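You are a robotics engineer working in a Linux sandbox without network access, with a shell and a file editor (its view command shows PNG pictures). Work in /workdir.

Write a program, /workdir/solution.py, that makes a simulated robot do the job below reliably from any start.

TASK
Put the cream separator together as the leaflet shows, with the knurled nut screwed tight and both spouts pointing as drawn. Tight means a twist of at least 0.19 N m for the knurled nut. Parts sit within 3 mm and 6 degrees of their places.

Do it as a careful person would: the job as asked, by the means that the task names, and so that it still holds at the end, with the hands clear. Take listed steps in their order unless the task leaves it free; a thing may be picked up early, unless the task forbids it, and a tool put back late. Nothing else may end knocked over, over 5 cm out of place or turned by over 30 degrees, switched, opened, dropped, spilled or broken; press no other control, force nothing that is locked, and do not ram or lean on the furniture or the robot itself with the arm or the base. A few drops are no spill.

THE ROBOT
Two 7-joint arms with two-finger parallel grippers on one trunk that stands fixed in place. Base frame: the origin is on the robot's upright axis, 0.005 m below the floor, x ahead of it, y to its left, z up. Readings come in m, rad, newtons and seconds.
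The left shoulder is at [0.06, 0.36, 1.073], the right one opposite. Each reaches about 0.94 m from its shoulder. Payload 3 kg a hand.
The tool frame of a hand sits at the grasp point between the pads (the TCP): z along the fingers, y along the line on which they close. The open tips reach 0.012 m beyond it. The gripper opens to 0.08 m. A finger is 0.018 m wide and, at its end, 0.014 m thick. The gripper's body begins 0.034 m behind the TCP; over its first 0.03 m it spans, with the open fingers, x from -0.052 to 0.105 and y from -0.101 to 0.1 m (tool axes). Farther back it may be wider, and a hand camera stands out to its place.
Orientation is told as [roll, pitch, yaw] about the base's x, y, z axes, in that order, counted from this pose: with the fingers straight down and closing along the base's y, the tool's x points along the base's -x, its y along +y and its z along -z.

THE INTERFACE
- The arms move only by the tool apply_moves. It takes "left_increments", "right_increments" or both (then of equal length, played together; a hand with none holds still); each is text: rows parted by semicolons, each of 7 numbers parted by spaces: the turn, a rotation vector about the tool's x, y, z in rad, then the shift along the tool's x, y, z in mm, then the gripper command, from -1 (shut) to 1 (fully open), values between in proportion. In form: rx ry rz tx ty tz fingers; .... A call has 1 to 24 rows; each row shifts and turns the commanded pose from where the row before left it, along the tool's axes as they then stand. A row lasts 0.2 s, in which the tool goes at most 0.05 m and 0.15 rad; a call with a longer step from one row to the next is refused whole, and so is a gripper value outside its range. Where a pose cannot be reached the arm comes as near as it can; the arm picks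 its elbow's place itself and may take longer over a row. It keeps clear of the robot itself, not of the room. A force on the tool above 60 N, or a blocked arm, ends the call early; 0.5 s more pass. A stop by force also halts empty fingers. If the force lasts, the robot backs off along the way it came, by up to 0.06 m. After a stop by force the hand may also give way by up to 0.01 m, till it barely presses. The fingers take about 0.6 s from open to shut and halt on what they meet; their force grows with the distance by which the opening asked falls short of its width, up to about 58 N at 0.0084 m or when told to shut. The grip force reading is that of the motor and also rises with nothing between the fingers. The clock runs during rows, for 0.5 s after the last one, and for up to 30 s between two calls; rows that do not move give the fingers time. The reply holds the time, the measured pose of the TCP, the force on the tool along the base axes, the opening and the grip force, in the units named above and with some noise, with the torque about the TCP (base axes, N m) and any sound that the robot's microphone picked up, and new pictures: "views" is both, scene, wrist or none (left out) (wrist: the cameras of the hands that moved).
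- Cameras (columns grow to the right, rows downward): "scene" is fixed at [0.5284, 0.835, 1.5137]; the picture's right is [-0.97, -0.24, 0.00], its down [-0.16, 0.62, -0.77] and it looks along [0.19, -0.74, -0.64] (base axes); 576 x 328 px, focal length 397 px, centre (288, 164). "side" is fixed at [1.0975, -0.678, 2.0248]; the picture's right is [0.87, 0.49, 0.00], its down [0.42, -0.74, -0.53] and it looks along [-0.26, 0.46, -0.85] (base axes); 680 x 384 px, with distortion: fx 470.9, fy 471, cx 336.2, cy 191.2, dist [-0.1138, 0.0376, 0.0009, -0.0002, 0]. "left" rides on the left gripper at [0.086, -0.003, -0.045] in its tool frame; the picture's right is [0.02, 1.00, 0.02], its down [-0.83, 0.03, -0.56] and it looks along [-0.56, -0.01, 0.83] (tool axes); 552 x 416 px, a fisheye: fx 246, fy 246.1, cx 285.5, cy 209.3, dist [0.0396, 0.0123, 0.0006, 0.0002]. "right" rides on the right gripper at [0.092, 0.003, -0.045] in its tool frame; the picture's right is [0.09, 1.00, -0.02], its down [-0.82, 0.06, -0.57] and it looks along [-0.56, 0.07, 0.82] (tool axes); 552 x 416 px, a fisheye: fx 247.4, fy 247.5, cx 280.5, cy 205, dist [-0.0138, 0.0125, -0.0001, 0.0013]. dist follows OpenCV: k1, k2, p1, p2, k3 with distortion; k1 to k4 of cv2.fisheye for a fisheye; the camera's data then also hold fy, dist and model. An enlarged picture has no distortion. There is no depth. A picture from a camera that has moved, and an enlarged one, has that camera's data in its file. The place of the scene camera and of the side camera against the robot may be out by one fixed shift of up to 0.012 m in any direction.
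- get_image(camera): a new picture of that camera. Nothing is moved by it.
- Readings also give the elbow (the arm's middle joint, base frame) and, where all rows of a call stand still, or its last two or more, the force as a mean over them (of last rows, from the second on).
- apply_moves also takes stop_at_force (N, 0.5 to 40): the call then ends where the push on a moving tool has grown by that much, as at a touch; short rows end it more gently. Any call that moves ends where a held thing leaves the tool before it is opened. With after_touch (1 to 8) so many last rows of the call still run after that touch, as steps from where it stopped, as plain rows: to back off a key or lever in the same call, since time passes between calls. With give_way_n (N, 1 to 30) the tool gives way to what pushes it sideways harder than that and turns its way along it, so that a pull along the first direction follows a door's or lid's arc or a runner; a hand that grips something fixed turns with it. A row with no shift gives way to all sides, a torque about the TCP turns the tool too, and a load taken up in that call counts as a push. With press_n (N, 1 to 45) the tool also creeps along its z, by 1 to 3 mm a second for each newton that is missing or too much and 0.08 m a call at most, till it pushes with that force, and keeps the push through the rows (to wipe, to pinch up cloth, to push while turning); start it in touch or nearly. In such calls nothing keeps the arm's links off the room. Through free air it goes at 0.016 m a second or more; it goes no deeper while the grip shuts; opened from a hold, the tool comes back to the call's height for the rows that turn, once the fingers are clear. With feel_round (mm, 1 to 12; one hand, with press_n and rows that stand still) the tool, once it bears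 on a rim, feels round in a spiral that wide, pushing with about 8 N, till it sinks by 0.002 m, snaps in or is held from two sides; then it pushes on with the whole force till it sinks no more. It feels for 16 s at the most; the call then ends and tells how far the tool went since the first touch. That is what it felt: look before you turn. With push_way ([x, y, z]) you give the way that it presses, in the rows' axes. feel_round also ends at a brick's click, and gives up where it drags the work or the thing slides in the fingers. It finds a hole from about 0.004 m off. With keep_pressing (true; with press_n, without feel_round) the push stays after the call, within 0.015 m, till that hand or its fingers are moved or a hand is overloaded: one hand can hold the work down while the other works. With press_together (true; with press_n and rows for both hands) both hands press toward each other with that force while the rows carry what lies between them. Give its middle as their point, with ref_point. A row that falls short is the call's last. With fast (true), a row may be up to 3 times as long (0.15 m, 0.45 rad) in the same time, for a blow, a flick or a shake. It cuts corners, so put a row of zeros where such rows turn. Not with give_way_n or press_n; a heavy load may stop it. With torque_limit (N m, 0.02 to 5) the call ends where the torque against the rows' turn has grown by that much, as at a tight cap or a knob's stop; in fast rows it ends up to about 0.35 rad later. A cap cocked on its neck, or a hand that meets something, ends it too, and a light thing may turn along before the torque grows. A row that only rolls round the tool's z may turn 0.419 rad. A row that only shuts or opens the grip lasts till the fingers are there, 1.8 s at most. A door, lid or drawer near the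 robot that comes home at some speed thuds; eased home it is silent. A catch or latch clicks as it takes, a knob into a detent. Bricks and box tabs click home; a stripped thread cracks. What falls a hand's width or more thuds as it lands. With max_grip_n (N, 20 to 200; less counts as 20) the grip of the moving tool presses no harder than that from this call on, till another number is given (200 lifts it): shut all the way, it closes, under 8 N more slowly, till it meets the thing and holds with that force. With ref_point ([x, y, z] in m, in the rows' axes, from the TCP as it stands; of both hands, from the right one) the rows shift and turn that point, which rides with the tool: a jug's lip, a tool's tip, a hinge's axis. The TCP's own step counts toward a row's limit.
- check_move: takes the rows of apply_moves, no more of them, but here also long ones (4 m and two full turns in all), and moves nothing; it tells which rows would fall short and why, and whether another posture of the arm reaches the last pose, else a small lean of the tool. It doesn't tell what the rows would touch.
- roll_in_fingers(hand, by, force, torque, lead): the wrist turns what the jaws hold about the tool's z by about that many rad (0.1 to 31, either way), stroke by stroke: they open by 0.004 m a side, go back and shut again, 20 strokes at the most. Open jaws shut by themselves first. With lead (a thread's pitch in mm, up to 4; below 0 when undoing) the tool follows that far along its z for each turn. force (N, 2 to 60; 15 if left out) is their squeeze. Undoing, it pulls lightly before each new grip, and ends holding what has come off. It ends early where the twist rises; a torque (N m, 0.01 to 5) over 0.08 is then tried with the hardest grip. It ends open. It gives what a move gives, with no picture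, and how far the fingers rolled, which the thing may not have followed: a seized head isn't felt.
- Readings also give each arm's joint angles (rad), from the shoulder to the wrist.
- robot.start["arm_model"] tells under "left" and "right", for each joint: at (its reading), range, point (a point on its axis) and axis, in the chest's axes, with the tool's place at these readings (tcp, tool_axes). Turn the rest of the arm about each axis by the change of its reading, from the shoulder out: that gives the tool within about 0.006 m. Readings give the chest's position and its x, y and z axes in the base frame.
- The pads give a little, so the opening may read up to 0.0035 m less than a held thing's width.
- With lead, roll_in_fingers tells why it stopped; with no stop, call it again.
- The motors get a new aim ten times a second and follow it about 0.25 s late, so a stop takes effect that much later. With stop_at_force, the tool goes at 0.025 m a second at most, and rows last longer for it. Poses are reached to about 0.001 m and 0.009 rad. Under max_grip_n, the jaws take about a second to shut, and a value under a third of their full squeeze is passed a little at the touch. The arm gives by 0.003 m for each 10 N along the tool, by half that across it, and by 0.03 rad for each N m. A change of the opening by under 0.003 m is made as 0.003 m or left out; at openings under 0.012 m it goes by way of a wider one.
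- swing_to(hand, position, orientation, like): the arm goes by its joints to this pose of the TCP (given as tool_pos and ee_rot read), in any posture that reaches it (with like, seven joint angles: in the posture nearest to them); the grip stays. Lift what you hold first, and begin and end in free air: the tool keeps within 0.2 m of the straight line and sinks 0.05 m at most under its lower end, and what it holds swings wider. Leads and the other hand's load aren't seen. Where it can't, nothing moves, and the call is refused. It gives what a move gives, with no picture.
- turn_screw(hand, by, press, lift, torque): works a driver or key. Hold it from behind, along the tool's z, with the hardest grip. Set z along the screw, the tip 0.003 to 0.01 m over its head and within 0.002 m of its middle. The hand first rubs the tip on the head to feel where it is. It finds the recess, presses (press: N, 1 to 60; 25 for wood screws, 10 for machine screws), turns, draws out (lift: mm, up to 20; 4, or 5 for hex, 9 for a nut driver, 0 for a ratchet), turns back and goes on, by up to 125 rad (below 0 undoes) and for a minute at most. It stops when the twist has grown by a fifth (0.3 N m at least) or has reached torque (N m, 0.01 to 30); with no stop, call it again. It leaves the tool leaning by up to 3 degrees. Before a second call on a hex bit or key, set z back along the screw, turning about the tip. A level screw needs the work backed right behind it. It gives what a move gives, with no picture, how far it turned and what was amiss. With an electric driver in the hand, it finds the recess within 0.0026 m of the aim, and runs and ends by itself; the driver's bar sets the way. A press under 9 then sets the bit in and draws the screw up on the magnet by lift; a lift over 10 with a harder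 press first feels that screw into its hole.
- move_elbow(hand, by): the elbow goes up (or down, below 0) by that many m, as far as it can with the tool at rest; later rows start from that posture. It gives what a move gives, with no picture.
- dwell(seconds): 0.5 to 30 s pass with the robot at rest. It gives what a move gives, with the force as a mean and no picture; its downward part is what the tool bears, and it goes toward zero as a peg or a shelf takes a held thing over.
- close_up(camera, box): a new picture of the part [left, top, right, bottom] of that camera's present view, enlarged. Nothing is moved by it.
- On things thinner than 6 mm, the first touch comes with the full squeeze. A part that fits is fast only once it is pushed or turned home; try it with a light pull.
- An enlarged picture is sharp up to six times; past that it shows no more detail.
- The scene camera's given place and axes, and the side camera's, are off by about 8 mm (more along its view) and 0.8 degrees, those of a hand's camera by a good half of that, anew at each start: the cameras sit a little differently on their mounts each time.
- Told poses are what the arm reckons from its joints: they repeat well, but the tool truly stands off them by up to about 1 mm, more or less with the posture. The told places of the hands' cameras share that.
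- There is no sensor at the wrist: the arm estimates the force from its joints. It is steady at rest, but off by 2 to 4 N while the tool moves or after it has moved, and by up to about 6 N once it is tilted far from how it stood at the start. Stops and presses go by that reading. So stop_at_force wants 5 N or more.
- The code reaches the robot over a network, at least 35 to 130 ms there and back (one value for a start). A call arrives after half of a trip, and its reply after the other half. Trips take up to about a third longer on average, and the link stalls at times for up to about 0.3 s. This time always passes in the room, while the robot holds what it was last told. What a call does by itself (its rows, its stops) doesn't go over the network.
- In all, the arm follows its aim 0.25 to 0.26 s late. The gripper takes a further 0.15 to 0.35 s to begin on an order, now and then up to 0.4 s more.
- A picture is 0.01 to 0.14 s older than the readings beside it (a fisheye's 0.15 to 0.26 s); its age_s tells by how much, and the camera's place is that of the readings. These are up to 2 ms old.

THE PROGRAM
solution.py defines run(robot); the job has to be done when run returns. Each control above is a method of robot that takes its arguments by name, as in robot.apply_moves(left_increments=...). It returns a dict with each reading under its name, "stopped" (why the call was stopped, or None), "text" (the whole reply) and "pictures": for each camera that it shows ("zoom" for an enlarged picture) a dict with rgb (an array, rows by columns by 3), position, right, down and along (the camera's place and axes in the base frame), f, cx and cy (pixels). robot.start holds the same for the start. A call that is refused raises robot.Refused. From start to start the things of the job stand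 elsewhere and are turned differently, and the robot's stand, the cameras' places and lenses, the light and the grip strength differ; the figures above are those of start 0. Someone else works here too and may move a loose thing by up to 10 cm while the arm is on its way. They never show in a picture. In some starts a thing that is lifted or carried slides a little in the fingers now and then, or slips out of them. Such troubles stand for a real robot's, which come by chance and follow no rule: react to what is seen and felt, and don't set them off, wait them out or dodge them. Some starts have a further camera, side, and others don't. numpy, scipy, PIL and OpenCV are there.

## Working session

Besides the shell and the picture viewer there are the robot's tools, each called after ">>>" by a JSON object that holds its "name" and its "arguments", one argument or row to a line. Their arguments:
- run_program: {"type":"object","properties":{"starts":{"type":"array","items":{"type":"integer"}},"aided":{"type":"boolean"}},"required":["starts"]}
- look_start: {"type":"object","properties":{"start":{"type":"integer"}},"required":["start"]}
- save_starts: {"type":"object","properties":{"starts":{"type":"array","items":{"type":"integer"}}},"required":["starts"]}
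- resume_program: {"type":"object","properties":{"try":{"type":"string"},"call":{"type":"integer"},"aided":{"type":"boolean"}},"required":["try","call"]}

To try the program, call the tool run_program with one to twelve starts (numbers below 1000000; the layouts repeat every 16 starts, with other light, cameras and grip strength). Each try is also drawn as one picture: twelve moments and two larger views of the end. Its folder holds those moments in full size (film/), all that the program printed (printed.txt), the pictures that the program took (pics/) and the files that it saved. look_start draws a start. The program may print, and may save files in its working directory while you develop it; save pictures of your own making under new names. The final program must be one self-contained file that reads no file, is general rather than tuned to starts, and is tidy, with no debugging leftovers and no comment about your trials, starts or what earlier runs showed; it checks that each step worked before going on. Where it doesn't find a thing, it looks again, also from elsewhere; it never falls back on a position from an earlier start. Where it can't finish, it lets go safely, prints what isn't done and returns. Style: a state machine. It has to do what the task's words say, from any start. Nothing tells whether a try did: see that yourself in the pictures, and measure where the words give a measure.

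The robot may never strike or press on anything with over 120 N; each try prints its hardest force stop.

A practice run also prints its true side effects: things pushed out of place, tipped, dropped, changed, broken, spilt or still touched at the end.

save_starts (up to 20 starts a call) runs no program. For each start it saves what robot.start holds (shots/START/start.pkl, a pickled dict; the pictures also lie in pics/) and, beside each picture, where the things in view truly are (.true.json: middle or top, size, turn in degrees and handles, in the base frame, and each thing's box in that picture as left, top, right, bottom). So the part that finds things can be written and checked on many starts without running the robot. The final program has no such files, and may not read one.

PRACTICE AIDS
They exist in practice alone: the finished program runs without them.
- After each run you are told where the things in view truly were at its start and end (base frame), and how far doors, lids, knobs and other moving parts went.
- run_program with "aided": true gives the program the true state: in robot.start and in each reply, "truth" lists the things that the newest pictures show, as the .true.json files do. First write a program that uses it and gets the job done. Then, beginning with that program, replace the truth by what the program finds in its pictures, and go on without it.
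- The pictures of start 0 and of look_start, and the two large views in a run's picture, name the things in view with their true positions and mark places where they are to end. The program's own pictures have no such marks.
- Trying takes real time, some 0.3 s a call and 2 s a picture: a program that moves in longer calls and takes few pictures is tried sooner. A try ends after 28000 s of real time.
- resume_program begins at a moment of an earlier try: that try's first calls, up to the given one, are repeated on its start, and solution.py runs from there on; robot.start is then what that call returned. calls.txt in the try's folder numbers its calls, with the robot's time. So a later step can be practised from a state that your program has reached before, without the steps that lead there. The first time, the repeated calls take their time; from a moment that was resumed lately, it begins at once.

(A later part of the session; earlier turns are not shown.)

```bash
cd /workdir/dev && sed -n 1,275p src/50_job.py
```

```text
# ---------------------------------------------------------------------------------------------
# The job
# ---------------------------------------------------------------------------------------------

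@dataclass(eq=False)
class Step:
    """One picture of the leaflet. Heights are those of the part's foot, in mm over the table."""
    shape: Shape
    onto: Shape                     # the part that centres it
    seat: float
    clear: float                    # above this height it passes over all that is built
    slack: float = 0.0              # so much higher it may stand till the nut has drawn it down
    follow: float = 1.0             # share of the lower part's offset that it has to go along with


STEPS = [
    Step(BOWL, BASE, 72, 88),
    Step(RING, BOWL, 80.4, 158),
    *(Step(DISC, BOWL, 82 + 4.35 * i, 146, 0.75 * i) for i in range(4)),
    Step(TOP_DISC, BOWL, 99.4, 146, 2.5),
    Step(HOOD, BOWL, 84, 146),
    Step(NUT, BOWL, 134, 146),
    Step(MILK, BASE, 66, 146),
    Step(CREAM, MILK, 112, 146, follow=0.7),
    Step(CHAMBER, CREAM, 142, 148, follow=0.7),
    Step(FLOAT, CHAMBER, 155, 188, follow=0.5),
    Step(TANK, CHAMBER, 182, 188, follow=0.8),
    Step(PLUG, TANK, 186, 261),
]
SPINDLE_FLATS, OVER_BOWL_RIM, RING_RELEASE = 84, 89.8, 96.7
THREAD_START, TUBE_TOP, PLUG_ENTERED = 139, 146, 209.5
LEVELS = {DISC: 19, TOP_DISC: 19, RING: 19, NUT: 10, PLUG: 10}      # on the drying board
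ALL_LEVELS = np.array([0, 10, 19])
SUPPORTS = {DISC: [(0, 0, 13, 37), *product((-19, 19), (-92, -55, -17, 20), (26,), (10,))],
            TOP_DISC: [(0, 0, 13, 37), (-225, 0, 13, 37)],
            RING: [(x, 0, 19, 19) for x in (-24, 0, 24)]}           # columns: x, y, radius, top
ALL_ROUND = np.radians(np.arange(0, 360, 7.5))
USUAL_TABLE = 0.74
SURVEY_SPOTS = [(0.6, 0.15), (0.86, 0.15), (0.86, 0.45), (0.6, 0.45)]       # mirrored on the right
BASE_VIEWS = [                      # a hand camera's distance, yaw, pitch and offset to the side
    (0.34, 0, 0.3, 0), (0.21, 1.3, 0, 0), (0.3, 0.7, -0.3, 0), (0.2, 0.2, -0.15, 0.1),
    (0.18, 0, 0, 0), (0.2, -0.2, -0.15, -0.1), (0.3, -0.7, -0.3, 0), (0.21, -1.3, 0, 0)]
LOOKING_HEIGHTS = (0.08, 0.02)      # of the fingertips over a part that is about to be taken
FULL_GRIP = 200
RING_SQUEEZE = 0.0016
PLUG_PUSH = 50                      # newtons, as the plug is a push fit
RING_LEAN = 0.5                     # keeps the hand off the bowl's tube when it lays the ring in
NUT_TORQUE, NUT_PITCH = 0.32, 1.5   # well over the 0.19 N m asked, as the torque reading is coarse
DOUBTFUL = 0.3                      # the match of a bent or half hidden thing
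SEEN = 0.35                         # the least match for a thing where it is expected
FOUND = 0.45                        # the least match for a thing anywhere else
SURE = 0.7                          # a match that needs no second look
MOST_TWIST = 0.075                  # against the heading that the leaflet draws
MOST_SETBACKS = 12                  # in one step


@dataclass(eq=False)
class Grip:
    hand: Hand
    hold: Hold
    tool: np.ndarray                # the tool's pose when the jaws shut
    held: np.ndarray                # the part's pose in the tool frame
    opening: float                  # the jaws' opening on the way in
    shut: bool = False              # they have been shut on the part and not opened since

    def over(self, part, gap):
        """The tool's pose raised till the fingertips are that far above the part."""
        return shift(z=part.top + TIP + gap - self.tool[2, 3]) @ self.tool


class Assembly:
    """The state machine. Each state is a method that returns the next state."""

    def __init__(self, robot):
        self.robot = robot
        self.hands = [Hand(robot, "right"), Hand(robot, "left")]
        self.hand = self.hands[0]
        self.size, self.table = MM, USUAL_TABLE
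        self.heading = 0.0          # of the base
        self.rails = None           # heading of the drying board and of the rails under the ring
        self.table_top = None       # the area between the parts, which is known to be table
        self.drawn = {}             # headings on the leaflet, counted from the base's
        self.first_seen = {}        # the first pictures of the table, by hand and spot
        self.todo, self.to_review = list(STEPS), [MILK, CREAM]
        self.built, self.loose, self.fixtures = [], [], []
        self.part = self.grip = self.goal = None
        self.setbacks, self.failed_grips = 0, []
        self.tight = False          # the nut has been felt to be tight

    def run(self):
        state = self.find_base
        while state:
            state = self.advance(state)

    def advance(self, state):
        """Runs a state. A refused call, or a fit that breaks down, counts as a setback too."""
        try:
            return state()
        except (Setback, self.robot.Refused, ValueError, IndexError, cv2.error) as trouble:
            print(f"{state.__name__}: {trouble}")
            return None if state == self.finish else self.again(self.recover)

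    def again(self, state):
        """Counts a setback, and goes on with the state unless there have been too many."""
        self.setbacks += 1
        return state if self.setbacks <= MOST_SETBACKS else self.finish

    # ----- Helpers -----

    @property
    def step(self):
        return self.todo[0]

    @property
    def holding(self):
        """Whether a part is in the fingers. The ring is too soft to be felt: it is taken to be."""
        grip = self.grip
        return bool(grip and grip.shut and (grip.hand.squeezing or self.part.shape is RING))

    def obstacles(self, *without, floor=0.0):
        rows = [[0.7, 0.0, 2.0, self.table + floor]]
        inside = any(body.shape in (FLOAT, PLUG) and apart(body.pose, self.built[0].pose) < 0.01
                     for body in without)
        for body in self.loose if inside else self.built + self.loose:
            if body not in without:
                rows += columns(body)
        return np.array(rows + self.fixtures)

    def built_part(self, shape):
        return next(body for body in self.built if body.shape is shape)

    def neighbours(self, body):
        return [other for other in self.built + self.loose
                if other is not self.part and apart(other.pose, body.pose) < 0.2]

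    def use(self, hand):
        """Makes this the working hand and gets the other one out of its way."""
        for other in self.hands:
            if other is not hand and apart(other.aim, other.rest) > 0.02:
                self.hand = other
                self.travel(other.rest)
        self.hand = hand

    def nearest_hand(self, place):
        return min(self.hands, key=lambda hand: np.linalg.norm(hand.shoulder - place)
                   - 0.05 * (hand is self.hand))

    def travel(self, goal):
        """Takes the hand to the goal; by way of its rest, if the shoulder has to be unwound."""
        hand = self.hand
        if hand.wound_up and not self.holding:
            hand.move(*self.way_over(hand.rest))
            if hand.pose[2, 3] > self.table + 0.35:
                hand.unwind()
        if not hand.move(*self.way_over(goal)):
            raise Setback(f"the {hand.side} arm didn't get there ({hand.reply['stopped'] or 'out of reach'})")

    def way_over(self, goal):
        """Poses up to the goal that clear all in between. A part is carried no higher than need be."""
        hand = self.hand
        way, points, floor = hand.way_to(goal), hand.hull(hand.opening), 90 * self.size
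        if self.holding and self.grip.hand is hand:
            points = np.vstack([points, apply(self.grip.held, self.part.hull)])
            way[:-1] = [shift(z=min(0.0, hand.aim[2, 3] - tool[2, 3])) @ tool for tool in way[:-1]]
            floor = (60 if self.part.shape is RING else 15) * self.size
        obstacles, heights = self.obstacles(floor=floor), []
        for tool in way:
            beside, above = gaps(np.vstack([apply(tool, points), hand.forearm(tool)]), obstacles)
            heights.append(tool[2, 3] + max(0.0, 0.02 - above[beside < 0.02].min()))
        index = np.arange(len(way))
        heights = (heights - 0.04 * np.maximum(abs(index[:, None] - index) - 1, 0)).max(1)
        return [hand.drawn_in(shift(z=z - tool[2, 3]) @ tool) for tool, z in zip(way, heights)] + [goal]

    def view_of(self, target, distance, radius, yaw=0.0, pitch=0.0, aside=0.0):
        """Goes to look at a target, from as near to the asked side as the arm reaches."""
        hand = self.hand
        hand.jaw, obstacles = WIDE_OPEN, self.obstacles()
        for more, share in product((0, 0.07, 0.15, 0.25), (1, 0.7, 0.4, 0)):
            for back in np.arange(0, 0.85 - 0.5 * share, 0.05):
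                tool = hand.viewpoint(target, distance + more, hand.bearing(target) + yaw * share,
                                      pitch - back, aside)
                if hand.strain(tool) < 0.6 and hand.room(tool, WIDE_OPEN, obstacles) > 0.015:
                    self.travel(tool)
                    return hand.look(target, radius)
        raise OutOfSight(f"the {hand.side} hand can't get a view of the place")

    def tool_at(self, height):
        """The tool's pose with the held part on the separator's axis, its foot at that height."""
        return self.goal @ shift(z=height * self.size) @ inverse(self.grip.held)

    def foot_height(self):
        return ((self.hand.pose @ self.grip.held)[2, 3] - self.goal[2, 3]) / self.size

    # ----- Getting to know the scene -----

    def find_base(self):
        self.use(self.hands[0])
        for y in (-0.05, -0.25, 0.12):
            spot = np.array([0.72, y + 0.01 * self.setbacks, self.table])
            view = self.view_of(spot, 0.52, 0.27, -0.4, 0.2)
            found = [body for size in np.arange(0.88, 1.13, 0.04) * MM
                     for body in candidates(view, [Body(BASE, standing(spot), size)], 0.3, 1)]
            best = best_of(found, 0.45)
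            if best:
                self.built, self.size = [best], best.size
                return self.measure_base
        raise Setback("the separator's base wasn't found")

    def measure_base(self):
        """A hand views the base from several sides, and its own fingers, which calibrates it."""
        self.use(next(hand for hand in self.hands if hand.base is None))
        hand, base = self.hand, self.built[0]
        first = hand is self.hands[0]
        sightings = []
        for distance, yaw, pitch, aside in BASE_VIEWS:
            view = self.view_of(apply(base.drawing, UP * 55), distance, 0.025 + 0.25 * distance,
                                yaw + 0.05 * self.setbacks, pitch, aside)
            sizes = base.size * (1 + steps(0.08 if sightings else 0.12, 0.02))
            seen = search(view, [Body(BASE, base.pose, size) for size in sizes], 0.025)
            seen = refine([view], seen, UPRIGHT)
            if seen.match > SEEN:
                base = seen if first and not sightings else base
                sightings.append((view, seen))
        views = [view for view, _ in sightings]
        if len(views) < len(BASE_VIEWS) - 2:
            raise Setback("the base wasn't seen well enough")
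        hand.mount, base, _ = calibrate(sightings, hand.told_mount, base)
        mount, base, error = calibrate(sightings + self.see_fingers(), hand.told_mount, base)
        hand.mount = mount if error < 2 else hand.told_mount
        if error >= 2:
            raise Setback("the views of the base don't agree")
        hand.base = base
        if not first:
            return self.survey
        for view in views:
            view.eye = view.tool @ hand.mount
        bolts = best_heading(views, Body(BOLTS, base.pose, base.size), np.pi / 2)
        bolts = refine(views, bolts, ON_ITS_AXIS)
        self.built, self.size = [base], base.size
        self.heading, self.table = heading_of(bolts.pose), base.pose[2, 3]
        return self.read_leaflet

    def see_fingers(self):
        hand, sightings = self.hand, []
        for side in (-1, 1):
            view = hand.look(apply(hand.pose, (0, side * 0.05, -0.008)), 0.03)
            view.gripper = []
            seen = search(view, [Body(FINGERS, view.tool, MM)], 0.004, axes=view.eye[:3, :3])
            sightings.append((view, refine([view], seen, UPRIGHT)))
        return [(view, seen) for view, seen in sightings if seen.match > SEEN]

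    def read_leaflet(self):
        """Finds the leaflet's view from above and reads the spouts' directions off it."""
        behind = standing(place_of(self.built[0].pose), self.heading)
        for y, yaw, pitch in ((-0.08, -0.3, 0), (0.0, 0.3, 0.2), (-0.2, -0.7, 0.2), (0.15, 0, -0.2)):
            sheet = behind @ shift(0.28, y, 0.04) @ turn(y=-np.pi / 3)
            view = self.view_of(place_of(sheet), 0.42, 0.16, yaw + 0.1 * self.setbacks, pitch)
            plan = best_of([body for size in np.arange(0.24, 0.35, 0.015) * MM
                            for body in candidates(view, [Body(PLAN, sheet, size)], 0.2, 1)], 0.25)
            if plan is None:
                continue
            view = self.view_of(plan.middle, 0.3, 0.05, yaw, pitch)
            sizes = plan.size * (1 + steps(0.08, 0.02))
            plan = search(view, [Body(PLAN, plan.pose, size) for size in sizes], 0.012)
            plan = refine([view], plan, (0.01, 0.01, 0.01, 0.02, 0.05, 0.15), (), (5, 4, 2.5, 2))
            drawn = {shape: drawn_direction(view, plan, shape.colour) for shape in (MILK, CREAM)}
            if plan.match > SEEN and None not in drawn.values():
                self.drawn = {**drawn, PLUG: np.pi / 2}
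                face = apply(plan.pose, grid(np.arange(0, 0.3, 0.05), np.arange(-0.04, 0.42, 0.04)))
                self.fixtures += [[x + 0.025, y, 0.04, z] for x, y, z in face]
                return self.measure_base
        raise Setback("the spouts' directions couldn't be read off the leaflet")

    def overview(self, hand, x, y):
        """A picture of the table round a spot, always from the same place."""
```

```bash
cd /workdir/dev && cat src/40_hand.py
```

```text
# ---------------------------------------------------------------------------------------------
# Moving
# ---------------------------------------------------------------------------------------------

class Setback(Exception):
    """A step didn't work out."""


class OutOfSight(Setback):
    """The hand can't bring its camera to bear on a place."""


ARM_SPAN = 0.714                    # shoulder to wrist, just short of a stretched elbow
WRIST_BACK, WRIST_ASIDE = 0.207, 0.088      # the wrist's place, from the TCP
ARM_GIVE = 0.0003                   # for each newton, at the least
REST_POSTURE = [-0.4, -0.5, 0.0, 2.3, 0.0, 1.3, -0.4]
WIDE_OPEN = 0.08
PICTURE_AGE = 0.4                   # the arm has to stand still this long before a picture


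def lean_and_yaw(tool):
    """Splits a tool pose into a turn about the upright and the lean that follows it."""
    axis = np.cross(-UP, tool[:3, 2])
    lean = unit(axis) * np.arctan2(np.linalg.norm(axis), -tool[2, 2])
    return lean, heading_of(turn(*-lean) @ tool @ FINGERS_DOWN)


def tool_pose(place, yaw=0.0, pitch=0.0):
    return standing(place, yaw) @ turn(y=pitch) @ FINGERS_DOWN


class Hand:
    def __init__(self, robot, side):
        self.robot, self.side = robot, side
        self.outward = 1 if side == "left" else -1
        self.read(robot.start)
        self.aim, self.jaw = self.pose, WIDE_OPEN
        self.lens = robot.start["pictures"][side]
        self.told_mount = self.mount = inverse(self.pose) @ camera_pose(self.lens)
        model = robot.start["arm_model"][side]
        self.shoulder = np.add(robot.start["chest position"], model["point"][0])
        self.twist_range = np.sort(np.sign(model["axis"][6][2]) * np.array(model["range"][6]))
        self.rest = tool_pose((0.42, 0.52 * self.outward, 1.17))
        self.base = None            # the separator's base, as this arm measures it

    def read(self, reply):
        self.reply = reply
        self.pose = shift(*reply[f"{self.side}_tool_pos"])
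        self.pose[:3, :3] = Rotation.from_euler("xyz", reply[f"{self.side}_ee_rot"]).as_matrix()
        self.pose = self.pose @ FINGERS_DOWN
        self.opening = reply[f"{self.side}_opening"]
        self.force = np.array(reply[f"{self.side}_wrist_force"])
        self.squeezing = self.opening > 0.0007 and reply[f"{self.side}_grip_force"] > 8
        self.wound_up = abs(reply[f"{self.side}_joint angles"][2]) > 0.9
        return reply

    def bearing(self, place):
        return np.arctan2(place[1] - self.shoulder[1], place[0] - self.shoulder[0])

    def twist(self, tool):
        """About how far the last joint is turned at a pose."""
        middle = self.twist_range.mean()
        return middle + wrapped(lean_and_yaw(tool)[1] - self.bearing(place_of(tool)) - middle)

    def spare_reach(self, tool):
        x, y, z = apply(inverse(tool), self.shoulder)
        return ARM_SPAN - np.hypot(np.hypot(x, y) - WRIST_ASIDE, z + WRIST_BACK)

    def drawn_in(self, tool):
        """The pose, shifted toward the shoulder if the arm is too short for it."""
        short = 1.2 * min(0.0, self.spare_reach(tool))
        return shift(*apply(turn(z=self.bearing(place_of(tool))), (short, 0, 0))) @ tool

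    def strain(self, tool):
        """0 for an easy pose, rising toward the arm's limits, and infinite beyond them."""
        reach = self.spare_reach(tool)
        twist = np.ptp(self.twist_range) / 2 - abs(self.twist(tool) - self.twist_range.mean()) - 0.2
        if reach < 0 or twist < 0:
            return np.inf
        return max(0, 1 - reach / 0.02) ** 2 + 0.5 * max(0, 1 - twist / 0.3)

    def way_to(self, goal):
        """Poses from here to the goal, turning the way that the last joint allows."""
        ends = [np.r_[place_of(tool), lean_and_yaw(tool)[0],
                      self.twist(tool) + self.bearing(place_of(tool))] for tool in (self.aim, goal)]
        change = ends[1] - ends[0]
        count = int(max(np.linalg.norm(change[:2]) / 0.025, np.linalg.norm(change[3:]) / 0.12)) + 2
        return [shift(*at[:3]) @ turn(*at[3:6]) @ turn(z=at[6]) @ FINGERS_DOWN
                for at in np.linspace(*ends, count)]

    def move(self, *goals, pace=0.045, spin=0.14, **options):
        """Goes through the poses in straight lines. Tells whether it did so without a stop."""
        poses = [self.aim]
        for goal in goals:
            start, step = poses[-1], inverse(poses[-1]) @ goal
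            count = int(max(np.linalg.norm(place_of(step)) / pace,
                            np.linalg.norm(turn_of(step)) / spin)) + 1
            poses += [between(start, goal, (i + 1) / count) for i in range(count)]
        for first in range(0, len(poses) - 1, 24):
            leg = poses[first:first + 25]
            rows = [[*turn_of(step), *place_of(step) / MM, 2 * self.jaw / WIDE_OPEN - 1]
                    for step in (inverse(a) @ b for a, b in zip(leg, leg[1:]))]
            text = "; ".join(" ".join(f"{value:.5f}" for value in row) for row in rows)
            self.read(self.robot.apply_moves(**{f"{self.side}_increments": text}, **options))
            if self.reply["stopped"] or "out of reach" in self.reply["text"]:
                self.aim = self.nearest_on(leg)
                return False
            self.aim = leg[-1]
        return True

    def unwind(self):
        """Long travel turns the first and third joints against each other; this turns them back."""
        self.read(self.robot.swing_to(hand=self.side, position=place_of(self.rest).tolist(),
                                      orientation=[0.0, 0.0, 0.0], like=REST_POSTURE))
        self.aim = self.pose if self.reply["stopped"] else self.rest

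    def nearest_on(self, poses):
        """Where along the poses a stopped move has left the commanded pose."""
        def gap(pose):
            miss = inverse(pose) @ self.pose
            return np.hypot(np.linalg.norm(place_of(miss)), 0.1 * np.linalg.norm(turn_of(miss)))

        nearest = min((between(a, b, share) for a, b in zip(poses, poses[1:])
                       for share in np.linspace(0, 1, 21)), key=gap)
        return nearest if gap(nearest) < 0.004 else self.pose

    def settle(self, goal, point=(0, 0, 0), within=0.35 * MM, side=None):
        """Moves in free air till a point of the tool is where the goal pose has it.

        The joints stick in very short moves, so each try takes a run-up from above and aside.
        """
        if side is None:
            side = apply(turn(z=self.bearing(place_of(goal))), (0, 1, 0))
        run_up = shift(*0.004 * (side + UP)) @ goal
        for share in (1.0, 0.7, 0.7, 0.7, 0.0):
            if not self.move(run_up, run_up, goal, pace=0.02) and self.reply["stopped"]:
                raise Setback(f"the {self.side} arm was stopped on its way")
            error = apply(self.pose, point) - apply(goal, point)
            twist = turn_of(self.pose @ inverse(goal))
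            twist *= abs(twist) > 0.007
            if np.linalg.norm(error * (1, 1, 0.5)) < within and not twist.any():
                break
            self.aim = nudged(self.aim, share * np.r_[error, twist], apply(goal, point))

    def feel_to(self, goal, force=6.0, pace=0.004):
        """Goes to the goal gently. Tells whether it got there without touching anything."""
        return self.move(goal, pace=pace, stop_at_force=force)

    def feel_round(self):
        """Presses down lightly and goes round in a small spiral, till the held part sinks."""
        down = (self.aim[:3, :3].T @ -UP).tolist()
        self.move(*[self.aim] * 8, press_n=10, push_way=down, feel_round=3)
        self.ease()

    def push_down(self, force, most):
        """Pushes step by step, till the force is reached or the tool has sunk by the most."""
        lowest = self.pose[2, 3] - most
        for _ in range(30):
            step = min(0.7 * ARM_GIVE * (force - self.force[2]), self.pose[2, 3] - lowest)
            if step < 0 or not self.move(shift(z=-max(step, 0.002)) @ self.aim, pace=0.003):
                break
        self.ease()

    def ease(self):
        """Takes a downward push off without lifting the tool."""
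        for _ in range(6):
            if self.force[2] > 4:
                self.move(shift(z=ARM_GIVE * self.force[2]) @ self.aim)
        self.aim = self.pose

    def coax(self, point, place):
        """Edges a point of the tool sideways till it is over the place, or till it is resisted."""
        for _ in range(8):
            miss = (place - apply(self.pose, point))[:2]
            if np.linalg.norm(miss) < 0.5 * MM or np.linalg.norm(self.force[:2]) > 10:
                break
            self.move(shift(*0.7 * miss) @ self.aim)

    def rise(self, by):
        return self.feel_to(shift(z=by) @ self.aim, 25, 0.005)

    def set_jaw(self, opening, **options):
        self.jaw = float(np.clip(opening, 0, WIDE_OPEN))
        self.move(self.aim, **options)

    def viewpoint(self, target, distance, yaw, pitch, aside):
        """The tool pose from which the camera has the target that far ahead and aside."""
        tool = tool_pose((0, 0, 0), yaw, pitch)
        return shift(*(target - apply(tool @ self.mount, (aside, 0, distance)))) @ tool

    def look(self, target=None, radius=None):
        """A picture: the whole view, or an enlarged one of a ball round the target."""
        time.sleep(PICTURE_AGE)
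        if target is None:
            picture = self.robot.get_image(camera=self.side)["pictures"][self.side]
        else:
            seen = apply(inverse(self.pose @ self.mount), target)
            half = max(42, self.lens["f"] * np.arctan2(radius, np.linalg.norm(seen)))
            size = np.array(self.lens["rgb"].shape[1::-1])
            centre = np.clip(lens_pixels(self.lens, seen), half, size - half)
            box = [int(edge) for edge in (*(centre - half), *(centre + half))]
            picture = self.robot.close_up(camera=self.side, box=box)["pictures"]["zoom"]
        tool = camera_pose(picture) @ inverse(self.told_mount)
        return View(picture, tool, self.mount, self.opening)

    def hull(self, opening, spacing=(0.015, 0.012, 0.04)):
        """Points on the underside and the sides of the hand, in the tool frame."""
        camera = place_of(self.told_mount)
        boxes = finger_boxes(opening) + [
            ((-0.032, -0.035, -0.105), (0.06, 0.035, -0.078)),
            ((-0.053, -0.017, -0.08), (-0.03, 0.017, -0.044)),
            (camera + (-0.016, -0.015, -0.035), camera + (0.026, 0.015, 0.004)),
            ((-0.06, -0.09, -0.2), (0.06, 0.09, -0.105))]
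        return np.vstack([grid(*map(np.linspace, low, high, (np.subtract(high, low) // spacing).astype(int) + 2))
                          for low, high in boxes])

    def forearm(self, tool):
        """Points under the wrist and the forearm, in the base frame."""
        toward = unit(apply(inverse(tool), self.shoulder) * (1, 1, 0))
        wrist = apply(tool, toward * WRIST_ASIDE - UP * WRIST_BACK)
        frame = standing(wrist, self.bearing(wrist)) @ turn(y=0.2)
        return apply(frame, grid(np.arange(-0.2, 0.05, 0.04), (-0.07, 0, 0.07), (-0.06,)))

    def room(self, tool, opening, obstacles):
        """The arm's least gap to the obstacles; the fingertips may come right down on one."""
        hull = np.minimum(self.hull(opening), (1, 1, TIP - 0.008))
        return clearance(np.vstack([apply(tool, hull), self.forearm(tool)]), obstacles)


def columns(body):
    """Upright columns that cover a body, as rows of x, y, radius and the height of the top."""
    shape = body.shape
    if tilt_of(body.pose) > 0.3:
        return [[*body.middle[:2], body.extent, body.top]]
    spots = [(0, r, z) for r, z in shape.profile
             if not any(r2 >= r and z2 >= z and (r2, z2) != (r, z) for r2, z2 in shape.profile)]
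    for low, high in shape.boxes:
        top = high[2] if shape is PLUG else high[2] + 10
        spots += [(x, high[1] + 2, top) for x in np.linspace(low[0] + 6, high[0] - 6, 5)]
    return [[*apply(body.drawing, (x, 0, z))[:2], r * body.size, apply(body.drawing, (x, 0, z))[2]]
            for x, r, z in spots]


def gaps(points, obstacles):
    """For each point and column: how far the point is beside it, and how far above it."""
    beside = np.hypot(points[:, None, 0] - obstacles[:, 0], points[:, None, 1] - obstacles[:, 1])
    return beside - obstacles[:, 2], points[:, None, 2] - obstacles[:, 3]


def clearance(points, obstacles):
    return np.maximum(*gaps(points, obstacles)).min()


def clear_of(points, bodies, gap=0.003):
    """Whether the points can be come at from above, past the bodies."""
    return all(clearance(points, np.array(columns(body))) > gap for body in bodies)
```

```bash
cd /workdir/dev && sed -n 200,225p src/20_shapes.py; sed -n 100,455p src/30_vision.py
```

```text
              [(0, 0), (4.5, 0), (5.8, 2), (5.8, 26), (9.4, 26), (9.4, 30), (4.8, 31), (4.8, 68),
               (0, 68)],
              [*rounded_box(*handle, 3), line((0, 0, 32), (0, 0, 65), 4.8), circle(9.4, 30),
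               circle(9.4, 26.2), line((0, 0, 4), (0, 0, 24), 5.8), circle(5.85, 2.2)],
              (3, 82), [Hold(64, 12), lying(42, 9.6)], [handle], np.pi, 0.375),
    ]


BASE, BOWL, RING, DISC, TOP_DISC, HOOD, NUT, MILK, CREAM, CHAMBER, FLOAT, TANK, PLUG = make_shapes()
BOLTS = Shape("bolt heads", "grey", BASE.profile, [circle(4.6, 7, y=y) for y in (-77, 77)], (30, 66),
              period=np.pi)
PLAN = Shape("leaflet's view from above", "red", [(0, 0), (86.5, 0), (0, 0.1)],
             [circle(86.5, 0), circle(81.5, 0),
              *(line((x, 0, 0), (x, y, 0)) for x in (-6.7, 6.7) for y in (-20, 20))],
             (3, 0), period=np.pi)


@dataclass(eq=False)
class Body:
    """A shape at a pose; size is the length in metres of one millimetre of its drawing."""
    shape: Shape
    pose: np.ndarray
    size: float
    match: float = 0.0              # how well the pictures bore it out, up to about 1

    @property
        for low, high in self.gripper:
            ends = np.stack([(low - eye - MM / 2) / rays, (high - eye + MM / 2) / rays])
            enters, leaves = ends.min(0).max(1), ends.max(0).min(1)
            seen &= ~((enters < leaves) & (enters < 1) & (leaves > 0))
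        return seen

    def project_edges(self, points, tangents):
        pixels = self.pixels(points)
        along = unit(self.pixels(points + 1e-4 * tangents) - pixels)
        return pixels, np.stack([-along[..., 1], along[..., 0]], -1)

    def agreement(self, pixels, normals, blur):
        """About 1 where the picture has an edge with that normal, about 0 elsewhere."""
        if blur not in self.blurred:
            self.blurred[blur] = cv2.GaussianBlur(self.edge_map, (0, 0), blur) * blur * 2.5
        found = sample(self.blurred[blur], pixels)
        x, y = normals[..., 0], normals[..., 1]
        return np.minimum(found[..., 0] * (x * x - y * y) + found[..., 1] * 2 * x * y, 1.0)

    def nearest_edges(self, pixels, normals, window):
        """Looks for an edge along each normal; gives whether there is one, and where."""
        offsets = steps(window + 0.5, 0.5)
        probes = pixels[:, None] + offsets[:, None] * normals[:, None]
        across, down = (sample(image, probes) for image in self.gradient)
        strength = np.linalg.norm(across * normals[:, None, :1] + down * normals[:, None, 1:], axis=2)
        whole = np.sqrt((across ** 2 + down ** 2).sum(2))[:, 1:-1]
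        before, at, after = strength[:, :-2], strength[:, 1:-1], strength[:, 2:]
        peak = (at >= before) & (at > after) & (at > 0.7 * self.grain) & (at > 0.85 * whole)
        worth = peak * np.sqrt(at) * np.exp(-(offsets[1:-1] / window) ** 2)
        best = np.arange(len(pixels)), worth.argmax(1)
        fine = 0.25 * (before - after)[best] / np.minimum((before - 2 * at + after)[best], -1e-9)
        return worth[best] > 0, pixels + normals * (offsets[best[1] + 1] + fine)[:, None]


def outline(view, body, others=()):
    """The body's edges that the view should show, as points and tangents in the base frame."""
    shape, eye = body.shape, place_of(view.eye)
    samples = shape.samples
    if shape.holds and tilt_of(body.pose) > 0.5:
        samples = np.vstack([samples, *shape.underside, *shape.contour(apply(inverse(body.drawing), eye))])
    points = apply(body.drawing, samples[:, :3])
    tangents = samples[:, 3:6] @ body.pose[:3, :3].T
    bulge = unit(np.cross(tangents, eye - points)) * samples[:, 6:] * body.size
    rounded = samples[:, 6] > 0
    points = np.vstack([points + bulge, (points - bulge)[rounded]])
    tangents = np.vstack([tangents, tangents[rounded]])
    seen = view.shows(points)
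    for blocker in (body, *others):
        seen[seen] = ~blocker.hides(points[seen], eye)
    return points[seen], tangents[seen]


def rate(view, points, tangents, blur):
    """How well each of many outlines matches the picture."""
    scores = view.agreement(*view.project_edges(points, tangents), max(1, round(blur)))
    return scores.sum(1) / max(points.shape[1], 20)


def search(view, guesses, span, others=(), axes=np.eye(3)):
    """The best match among the guessed bodies, each shifted by up to span along two axes."""
    pixel = view.pixel_size(guesses[0].middle)
    step = max(span / 14, 1.5 * pixel)
    best = guesses[0].at(guesses[0].pose, -1.0)
    for body in guesses:
        points, tangents = outline(view, body, others)
        moved = np.zeros(3)
        for reach, stride, skip in ((span, step, 2), (2 * step, max(step / 4, pixel), 1)):
            shifts = moved + grid(steps(reach, stride), steps(reach, stride)) @ axes.T
            ratings = rate(view, points[::skip] + shifts[:, None], tangents[::skip],
                           0.7 * stride / pixel)
            moved = shifts[ratings.argmax()]
        if ratings.max() > best.match:
            best = body.at(shift(*moved) @ body.pose, ratings.max())
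    return best


def pair_edges(view, body, window, others=()):
    """Points of the body's drawing with the edge pixels found for them, and the edges' normals."""
    points, tangents = outline(view, body, others)
    pixels, normals = view.project_edges(points, tangents)
    found, pixels = view.nearest_edges(pixels, normals, window)
    return apply(inverse(body.drawing), points[found]), pixels[found], normals[found]


def misfit(view, eye, body, pairs):
    points, pixels, normals = pairs
    shown = lens_pixels(view.picture, apply(inverse(eye) @ body.drawing, points))
    return ((shown - pixels) * normals).sum(1)


def solve(errors, values, leeway, tolerances=(2.0, 1.0, 0.7)):
    """Robust least squares on errors in pixels; each value is expected within its leeway of 0."""
    leeway = np.asarray(leeway, float)
    free = np.flatnonzero(leeway)
    values = np.array(values, float)
    for tolerance in tolerances:
        now = errors(values)
        slopes = np.stack([(errors(values + 1e-6 * np.eye(len(values))[i]) - now) / 1e-6
                           for i in free], 1) * leeway[free]
        weights = 0.3 / (1 + (now / tolerance) ** 2)
        normal = slopes.T @ (slopes * weights[:, None]) + np.eye(len(free))
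        pull = slopes.T @ (now * weights) + values[free] / leeway[free]
        values[free] -= np.linalg.solve(normal, pull) * leeway[free]
    return values


def match_of(views, body, others=()):
    scores = np.concatenate([view.agreement(*view.project_edges(*outline(view, body, others)), 1)
                             for view in views])
    return scores.sum() / max(len(scores), 25)


def refine(views, body, leeway, others=(), windows=(4, 2.5, 2), frame=None):
    """Fits a body's pose to the views; leeway limits its shift and turn along the frame's axes."""
    def posed(values):
        return body.at(moved_in(shift(*body.middle) if frame is None else frame, body.pose, values))

    def errors(values):
        return np.concatenate([misfit(view, view.eye, posed(values), pairs)
                               for view, pairs in zip(views, paired)])

    leeway = np.array(leeway, float)
    leeway[5] *= body.shape.period > 0 or leeway[3] > 0
    change = np.zeros(6)
    for window in windows:
        paired = [pair_edges(view, posed(change), window, others) for view in views]
        change = solve(errors, change, leeway)
    return body.at(posed(change).pose, match_of(views, posed(change), others))


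def swarm(view, body, leeway, frame, others, draws):
    """The best few of many random poses round the body's, drawn ever more narrowly."""
    points, tangents = outline(view, body, others)
    points, tangents = apply(inverse(frame), points[::2]), tangents[::2] @ frame[:3, :3]
    moves = np.zeros((1, 6))
    for spread, blur, keep in ((1.2, 1.2, 40), (0.4, 0.8, 20), (0.15, 0.5, 10), (0.06, 0.3, 5)):
        count = 4000 // len(moves)
        scatter = draws.laplace(size=(len(moves), count, 6)) * np.linspace(0, 1, count)[:, None] ** 0.3
        moves = (moves[:, None] + spread * scatter * leeway).reshape(-1, 6)
        turns = Rotation.from_rotvec(-moves[:, 3:]).as_matrix()
        ratings = rate(view, apply(frame, points @ turns + moves[:, None, :3]),
                       tangents @ turns @ frame[:3, :3].T, blur * MM / view.pixel_size(body.middle))
        ranking = np.argsort(0.005 * abs(moves / leeway).sum(1) - ratings)
        if count < len(moves):
            ranking = ranking[np.sort(np.unique(ranking // count, return_index=True)[1])]
        moves = moves[ranking[:keep]]
    return [body.at(moved_in(frame, body.pose, move)) for move in moves]


def hunt(view, body, leeway, frame, others=()):
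    """Finds a body that may be shifted and turned any way, by about leeway in the frame."""
    draws = np.random.default_rng(0)
    for widening in (1, 2, 1):
        guesses = [body] + swarm(view, body, np.multiply(leeway, widening), frame, others, draws)
        body = best_of([refine([view], guess, leeway, others, (3, 2), frame) for guess in guesses], -1)
        if body.match > 0.7:
            break
    return body


HELD_ACROSS = (0.0012, 0.0003, 0.0025, 0.01, 0.08, 0.01)
HELD_BY_WALL = (0.0015, 0.0005, 0.002, 0.025, 0.05, 0.06)
NEAR_ITS_SEAT = (0.0025, 0.0025, 0.003, 0.05, 0.05, 0.08)
ON_ITS_AXIS = (0.0005, 0.0005, 0.0005, 0, 0, 0.1)
ON_ITS_LEVEL = (0.01, 0.01, 0, 0, 0, 0.1)
UPRIGHT = (0.01, 0.01, 0.01, 0, 0, 0.1)
ANY_WAY = (0.01, 0.01, 0.01, 0.15, 0.15, 0.15)


def swung(view, body):
    """Fits of a held body that may have slid and swung a long way between the pads."""
    held = inverse(view.tool) @ body.pose
    return [hunt(view, body.at(view.tool @ turn(y=angle) @ shift(z=slide) @ held), HELD_BY_WALL, view.tool)
            for angle, slide in product(steps(0.6, 0.3), (0.01, 0.025))]


def on_level(view, body, level):
    """The body moved along the line of sight till its foot is at that height."""
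    sight = body.middle - place_of(view.eye)
    return body.at(shift(*sight * (level - body.pose[2, 3]) / sight[2]) @ body.pose, body.match)


def best_of(bodies, least):
    """The body that matches best, or None where none matches that well."""
    return max((body for body in bodies if body.match > least), key=lambda body: body.match, default=None)


def stands_free(body, others, shifts=np.zeros((1, 3))):
    """At which of the shifts the body isn't in the very place of another one."""
    free = np.ones(len(shifts), bool)
    for other in others:
        offsets = body.middle + shifts - other.middle
        free &= np.hypot(offsets[:, 0], offsets[:, 1]) > 0.9 * max(body.radius, other.radius)
    return free


def colour_share(view, body, shifts):
    """How much of the body's face has its colour, at each of many shifts."""
    face = circle(*body.shape.face)[:, :3]
    face = apply(body.drawing, face[::len(face) // 8])
    return sample(view.colours[body.shape.colour], view.pixels(face + shifts[:, None])).mean((1, 2))


def has_its_colour(view, body):
    """Bare metal passes in any case, as it mirrors what is round it."""
    return body.shape.colour == "grey" or colour_share(view, body, np.zeros((1, 3)))[0] > 0.25


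def spun(body, angles):
    return [body.at(body.pose @ turn(z=angle)) for angle in angles]


def upright(body):
    """The ways in which a standing body may be turned, as far as they look different."""
    return spun(body, np.arange(0, np.pi, 0.2) if body.shape is PLUG else [0.0])


def tumbled(body, step=0.26):
    """The body turned about its middle to lie every way."""
    most = np.pi / 2 if body.shape in (RING, NUT) else np.pi    # these two have like faces
    to_foot = shift(z=-body.shape.height * body.size / 2)
    return [body.at(standing(body.middle, way) @ turn(x=tilt) @ to_foot)
            for tilt in np.linspace(0, most, round(most / step) + 1)
            for way in np.linspace(0, 2 * np.pi, int(2 * np.pi * np.sin(tilt) / step) + 1, False)]


def perched(ring):
    """The ways in which the ring may lie across the bowl's rim instead of in its seat."""
    return [ring.at(ring.pose @ turn(z=way) @ shift(off, 0, 0.008) @ turn(y=-0.2))
            for way in np.arange(0, 2 * np.pi, np.pi / 8) for off in (0.005, 0.01, 0.015)]


def candidates(view, guesses, span, count, others=()):
    """The places within span of the guessed bodies where the picture looks most like one.

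    A find that lies mostly outside the picture counts for less.
    """
    step = 2.5 * view.pixel_size(guesses[0].middle)
    shifts = grid(steps(span, step), steps(span, step))
    cells = np.floor(shifts[:, :2] / 0.12) @ [1, 1000]
    ratings = np.zeros((len(guesses), len(shifts)), np.float32)
    for row, guess in enumerate(guesses):
        coloured = (colour_share(view, guess, shifts) > 0.55) & stands_free(guess, others, shifts)
        for cell in np.unique(cells[coloured]):
            inside = coloured & (cells == cell)
            centre = shifts[inside].mean(0)
            points, tangents = outline(view, guess.at(shift(*centre) @ guess.pose))
            skip = len(points) // 70 + 1
            ratings[row, inside] = rate(view, points[::skip] + shifts[inside, None] - centre,
                                        tangents[::skip], 2)
    found = []
    while len(found) < count and ratings.max() > 0.25:
        row, column = np.unravel_index(ratings.argmax(), ratings.shape)
        ratings[:, np.linalg.norm(shifts - shifts[column], axis=1) < 0.015] = 0
        guess = guesses[row].at(shift(*shifts[column]) @ guesses[row].pose)
        guess = search(view, [guess], 3 * step, others)
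        if guess.shape.period > np.pi:
            guess = best_heading([view], guess, np.pi)
        found.append(refine([view], guess, ON_ITS_LEVEL, others, (2.5, 2)))
    return [body.at(body.pose, body.match * min(1, 2 * view.shows(body.points).mean())) for body in found]


def new_things(view, before, body, known):
    """The places, on the body's level, where something of its colour has come into the picture."""
    corners = body.middle + grid((-0.1, 0.1), (-0.1, 0.1))
    then, now = (np.float32(picture.pixels(corners)) for picture in (before, view))
    stress_hue, slack = np.float32(2.5 * np.eye(3) - 0.5), np.ones((7, 7))
    old, new = before.tones @ stress_hue, view.tones @ stress_hue
    old = cv2.warpPerspective(old, cv2.getPerspectiveTransform(then, now), new.shape[1::-1],
                              new.copy(), borderMode=cv2.BORDER_TRANSPARENT)
    old += np.median(new - old)
    change = np.maximum(new - cv2.dilate(old, slack), cv2.erode(old, slack) - new).max(2)
    mask = np.uint8((change > 0.3) * view.colours[body.shape.colour])
    for other in known:
        covered = cv2.convexHull(np.int32(view.pixels(apply(other.pose, 1.05 * other.hull))))
        cv2.fillConvexPoly(mask, covered, 0)
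    mask = cv2.morphologyEx(mask, cv2.MORPH_OPEN, np.ones((3, 3)))
    count, blobs = cv2.connectedComponents(cv2.dilate(mask, slack, iterations=2))
    to_level = cv2.getPerspectiveTransform(now, np.float32(corners[:, :2]))
    places = []
    for blob in range(1, count):
        pixels = np.float32(np.argwhere(blobs * mask == blob)[:, ::-1])
        centre, radius = cv2.minEnclosingCircle(cv2.perspectiveTransform(pixels[None], to_level))
        if 0.45 < radius / body.extent < 2.2:
            places.append(np.array([*centre, body.middle[2]]))
    return places


def locate(views, guesses, others=()):
    """The best fit to two views among the guessed bodies, which may be off in any direction."""
    fits = []
    for first, second in (views, views[::-1]):
        found = [search(first, [guess], 0.025, axes=first.eye[:3, :3]) for guess in guesses]
        for body in sorted(found, key=lambda body: -body.match)[:6]:
            body = refine([first], body, ANY_WAY, others, (8, 5, 3))
            sight = unit(body.middle - place_of(first.eye))
            axes = np.stack([sight, 0.2 * np.cross(sight, second.eye[:3, 2]), sight], 1)
            body = search(second, [body], 0.035, others, axes)
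            if body.shape.period > np.pi:
                body = best_heading(views, body, np.pi)
            fits.append(refine(views, body, ANY_WAY, others, (8, 5, 3, 2)))
    if guesses[0].shape is PLUG:                            # its handle may lie propped on something
        fits += [refine(views, guess, ANY_WAY, others, (12, 8, 5, 3, 2))
                 for body in sorted(fits, key=lambda body: -body.match)[:3] for guess in upright(body)]
    return best_of(fits, -1)


def best_heading(views, body, span):
    """The body turned about its axis till what stands out of it matches best."""
    samples = body.shape.samples
    samples = samples[np.hypot(samples[:, 0], samples[:, 1]) > body.shape.radius + 1]

    def rating(guess):
        points, tangents = apply(guess.drawing, samples[:, :3]), samples[:, 3:6] @ guess.pose[:3, :3].T
        total = 0.0
        for view in views:
            pixels, normals = view.project_edges(points, tangents)
            total += view.agreement(pixels, normals, 2).mean()
            total += sample(view.colours[body.shape.colour], pixels).mean()
        return total

    return max(spun(body, steps(span, 0.015)), key=rating)


def drawn_direction(view, plan, colour):
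    """The heading of the spout of that colour in the leaflet's view from above, or None."""
    points = np.vstack([apply(turn(z=0.011 * radius), circle(radius, 0)[:, :3]) for radius in range(94, 118)])
    weights = sample(view.colours[colour], view.pixels(apply(plan.drawing, points)))[:, 0]
    x, y, _ = weights @ unit(points)
    if 0.015 < weights.mean() < 0.06 and np.hypot(x, y) > 0.98 * weights.sum():
        return np.arctan2(y, x)
    return None


def calibrate(sightings, mount, base):
    """Finds the camera's true seat on the hand, and the base's place and size with it.

    Each sighting is a view, with the base or the fingers as fitted to that view alone. Gives the
    mount, the base and the remaining error in pixels.
    """
    def model(values):
        fitted = Body(BASE, shift(*values[6:9]) @ base.pose, base.size * (1 + values[9]))
        return mount @ shift(*values[:3]) @ turn(*values[3:6]), fitted

    def errors(values):
        seat, fitted = model(values)
        return np.concatenate([
            misfit(view, view.tool @ seat, fitted if seen.shape is BASE else seen.at(view.tool), pairs)
            for (view, seen), pairs in zip(sightings, paired)])

    paired = [pair_edges(view, seen, 2) for view, seen in sightings]
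    leeway = [0.003] * 3 + [0.005] * 3 + [0.01] * 3 + [0.05]
    values = solve(errors, np.zeros(10), leeway, (50, 10, 3, 3, 2))
    return *model(values), np.median(abs(errors(values)))
```

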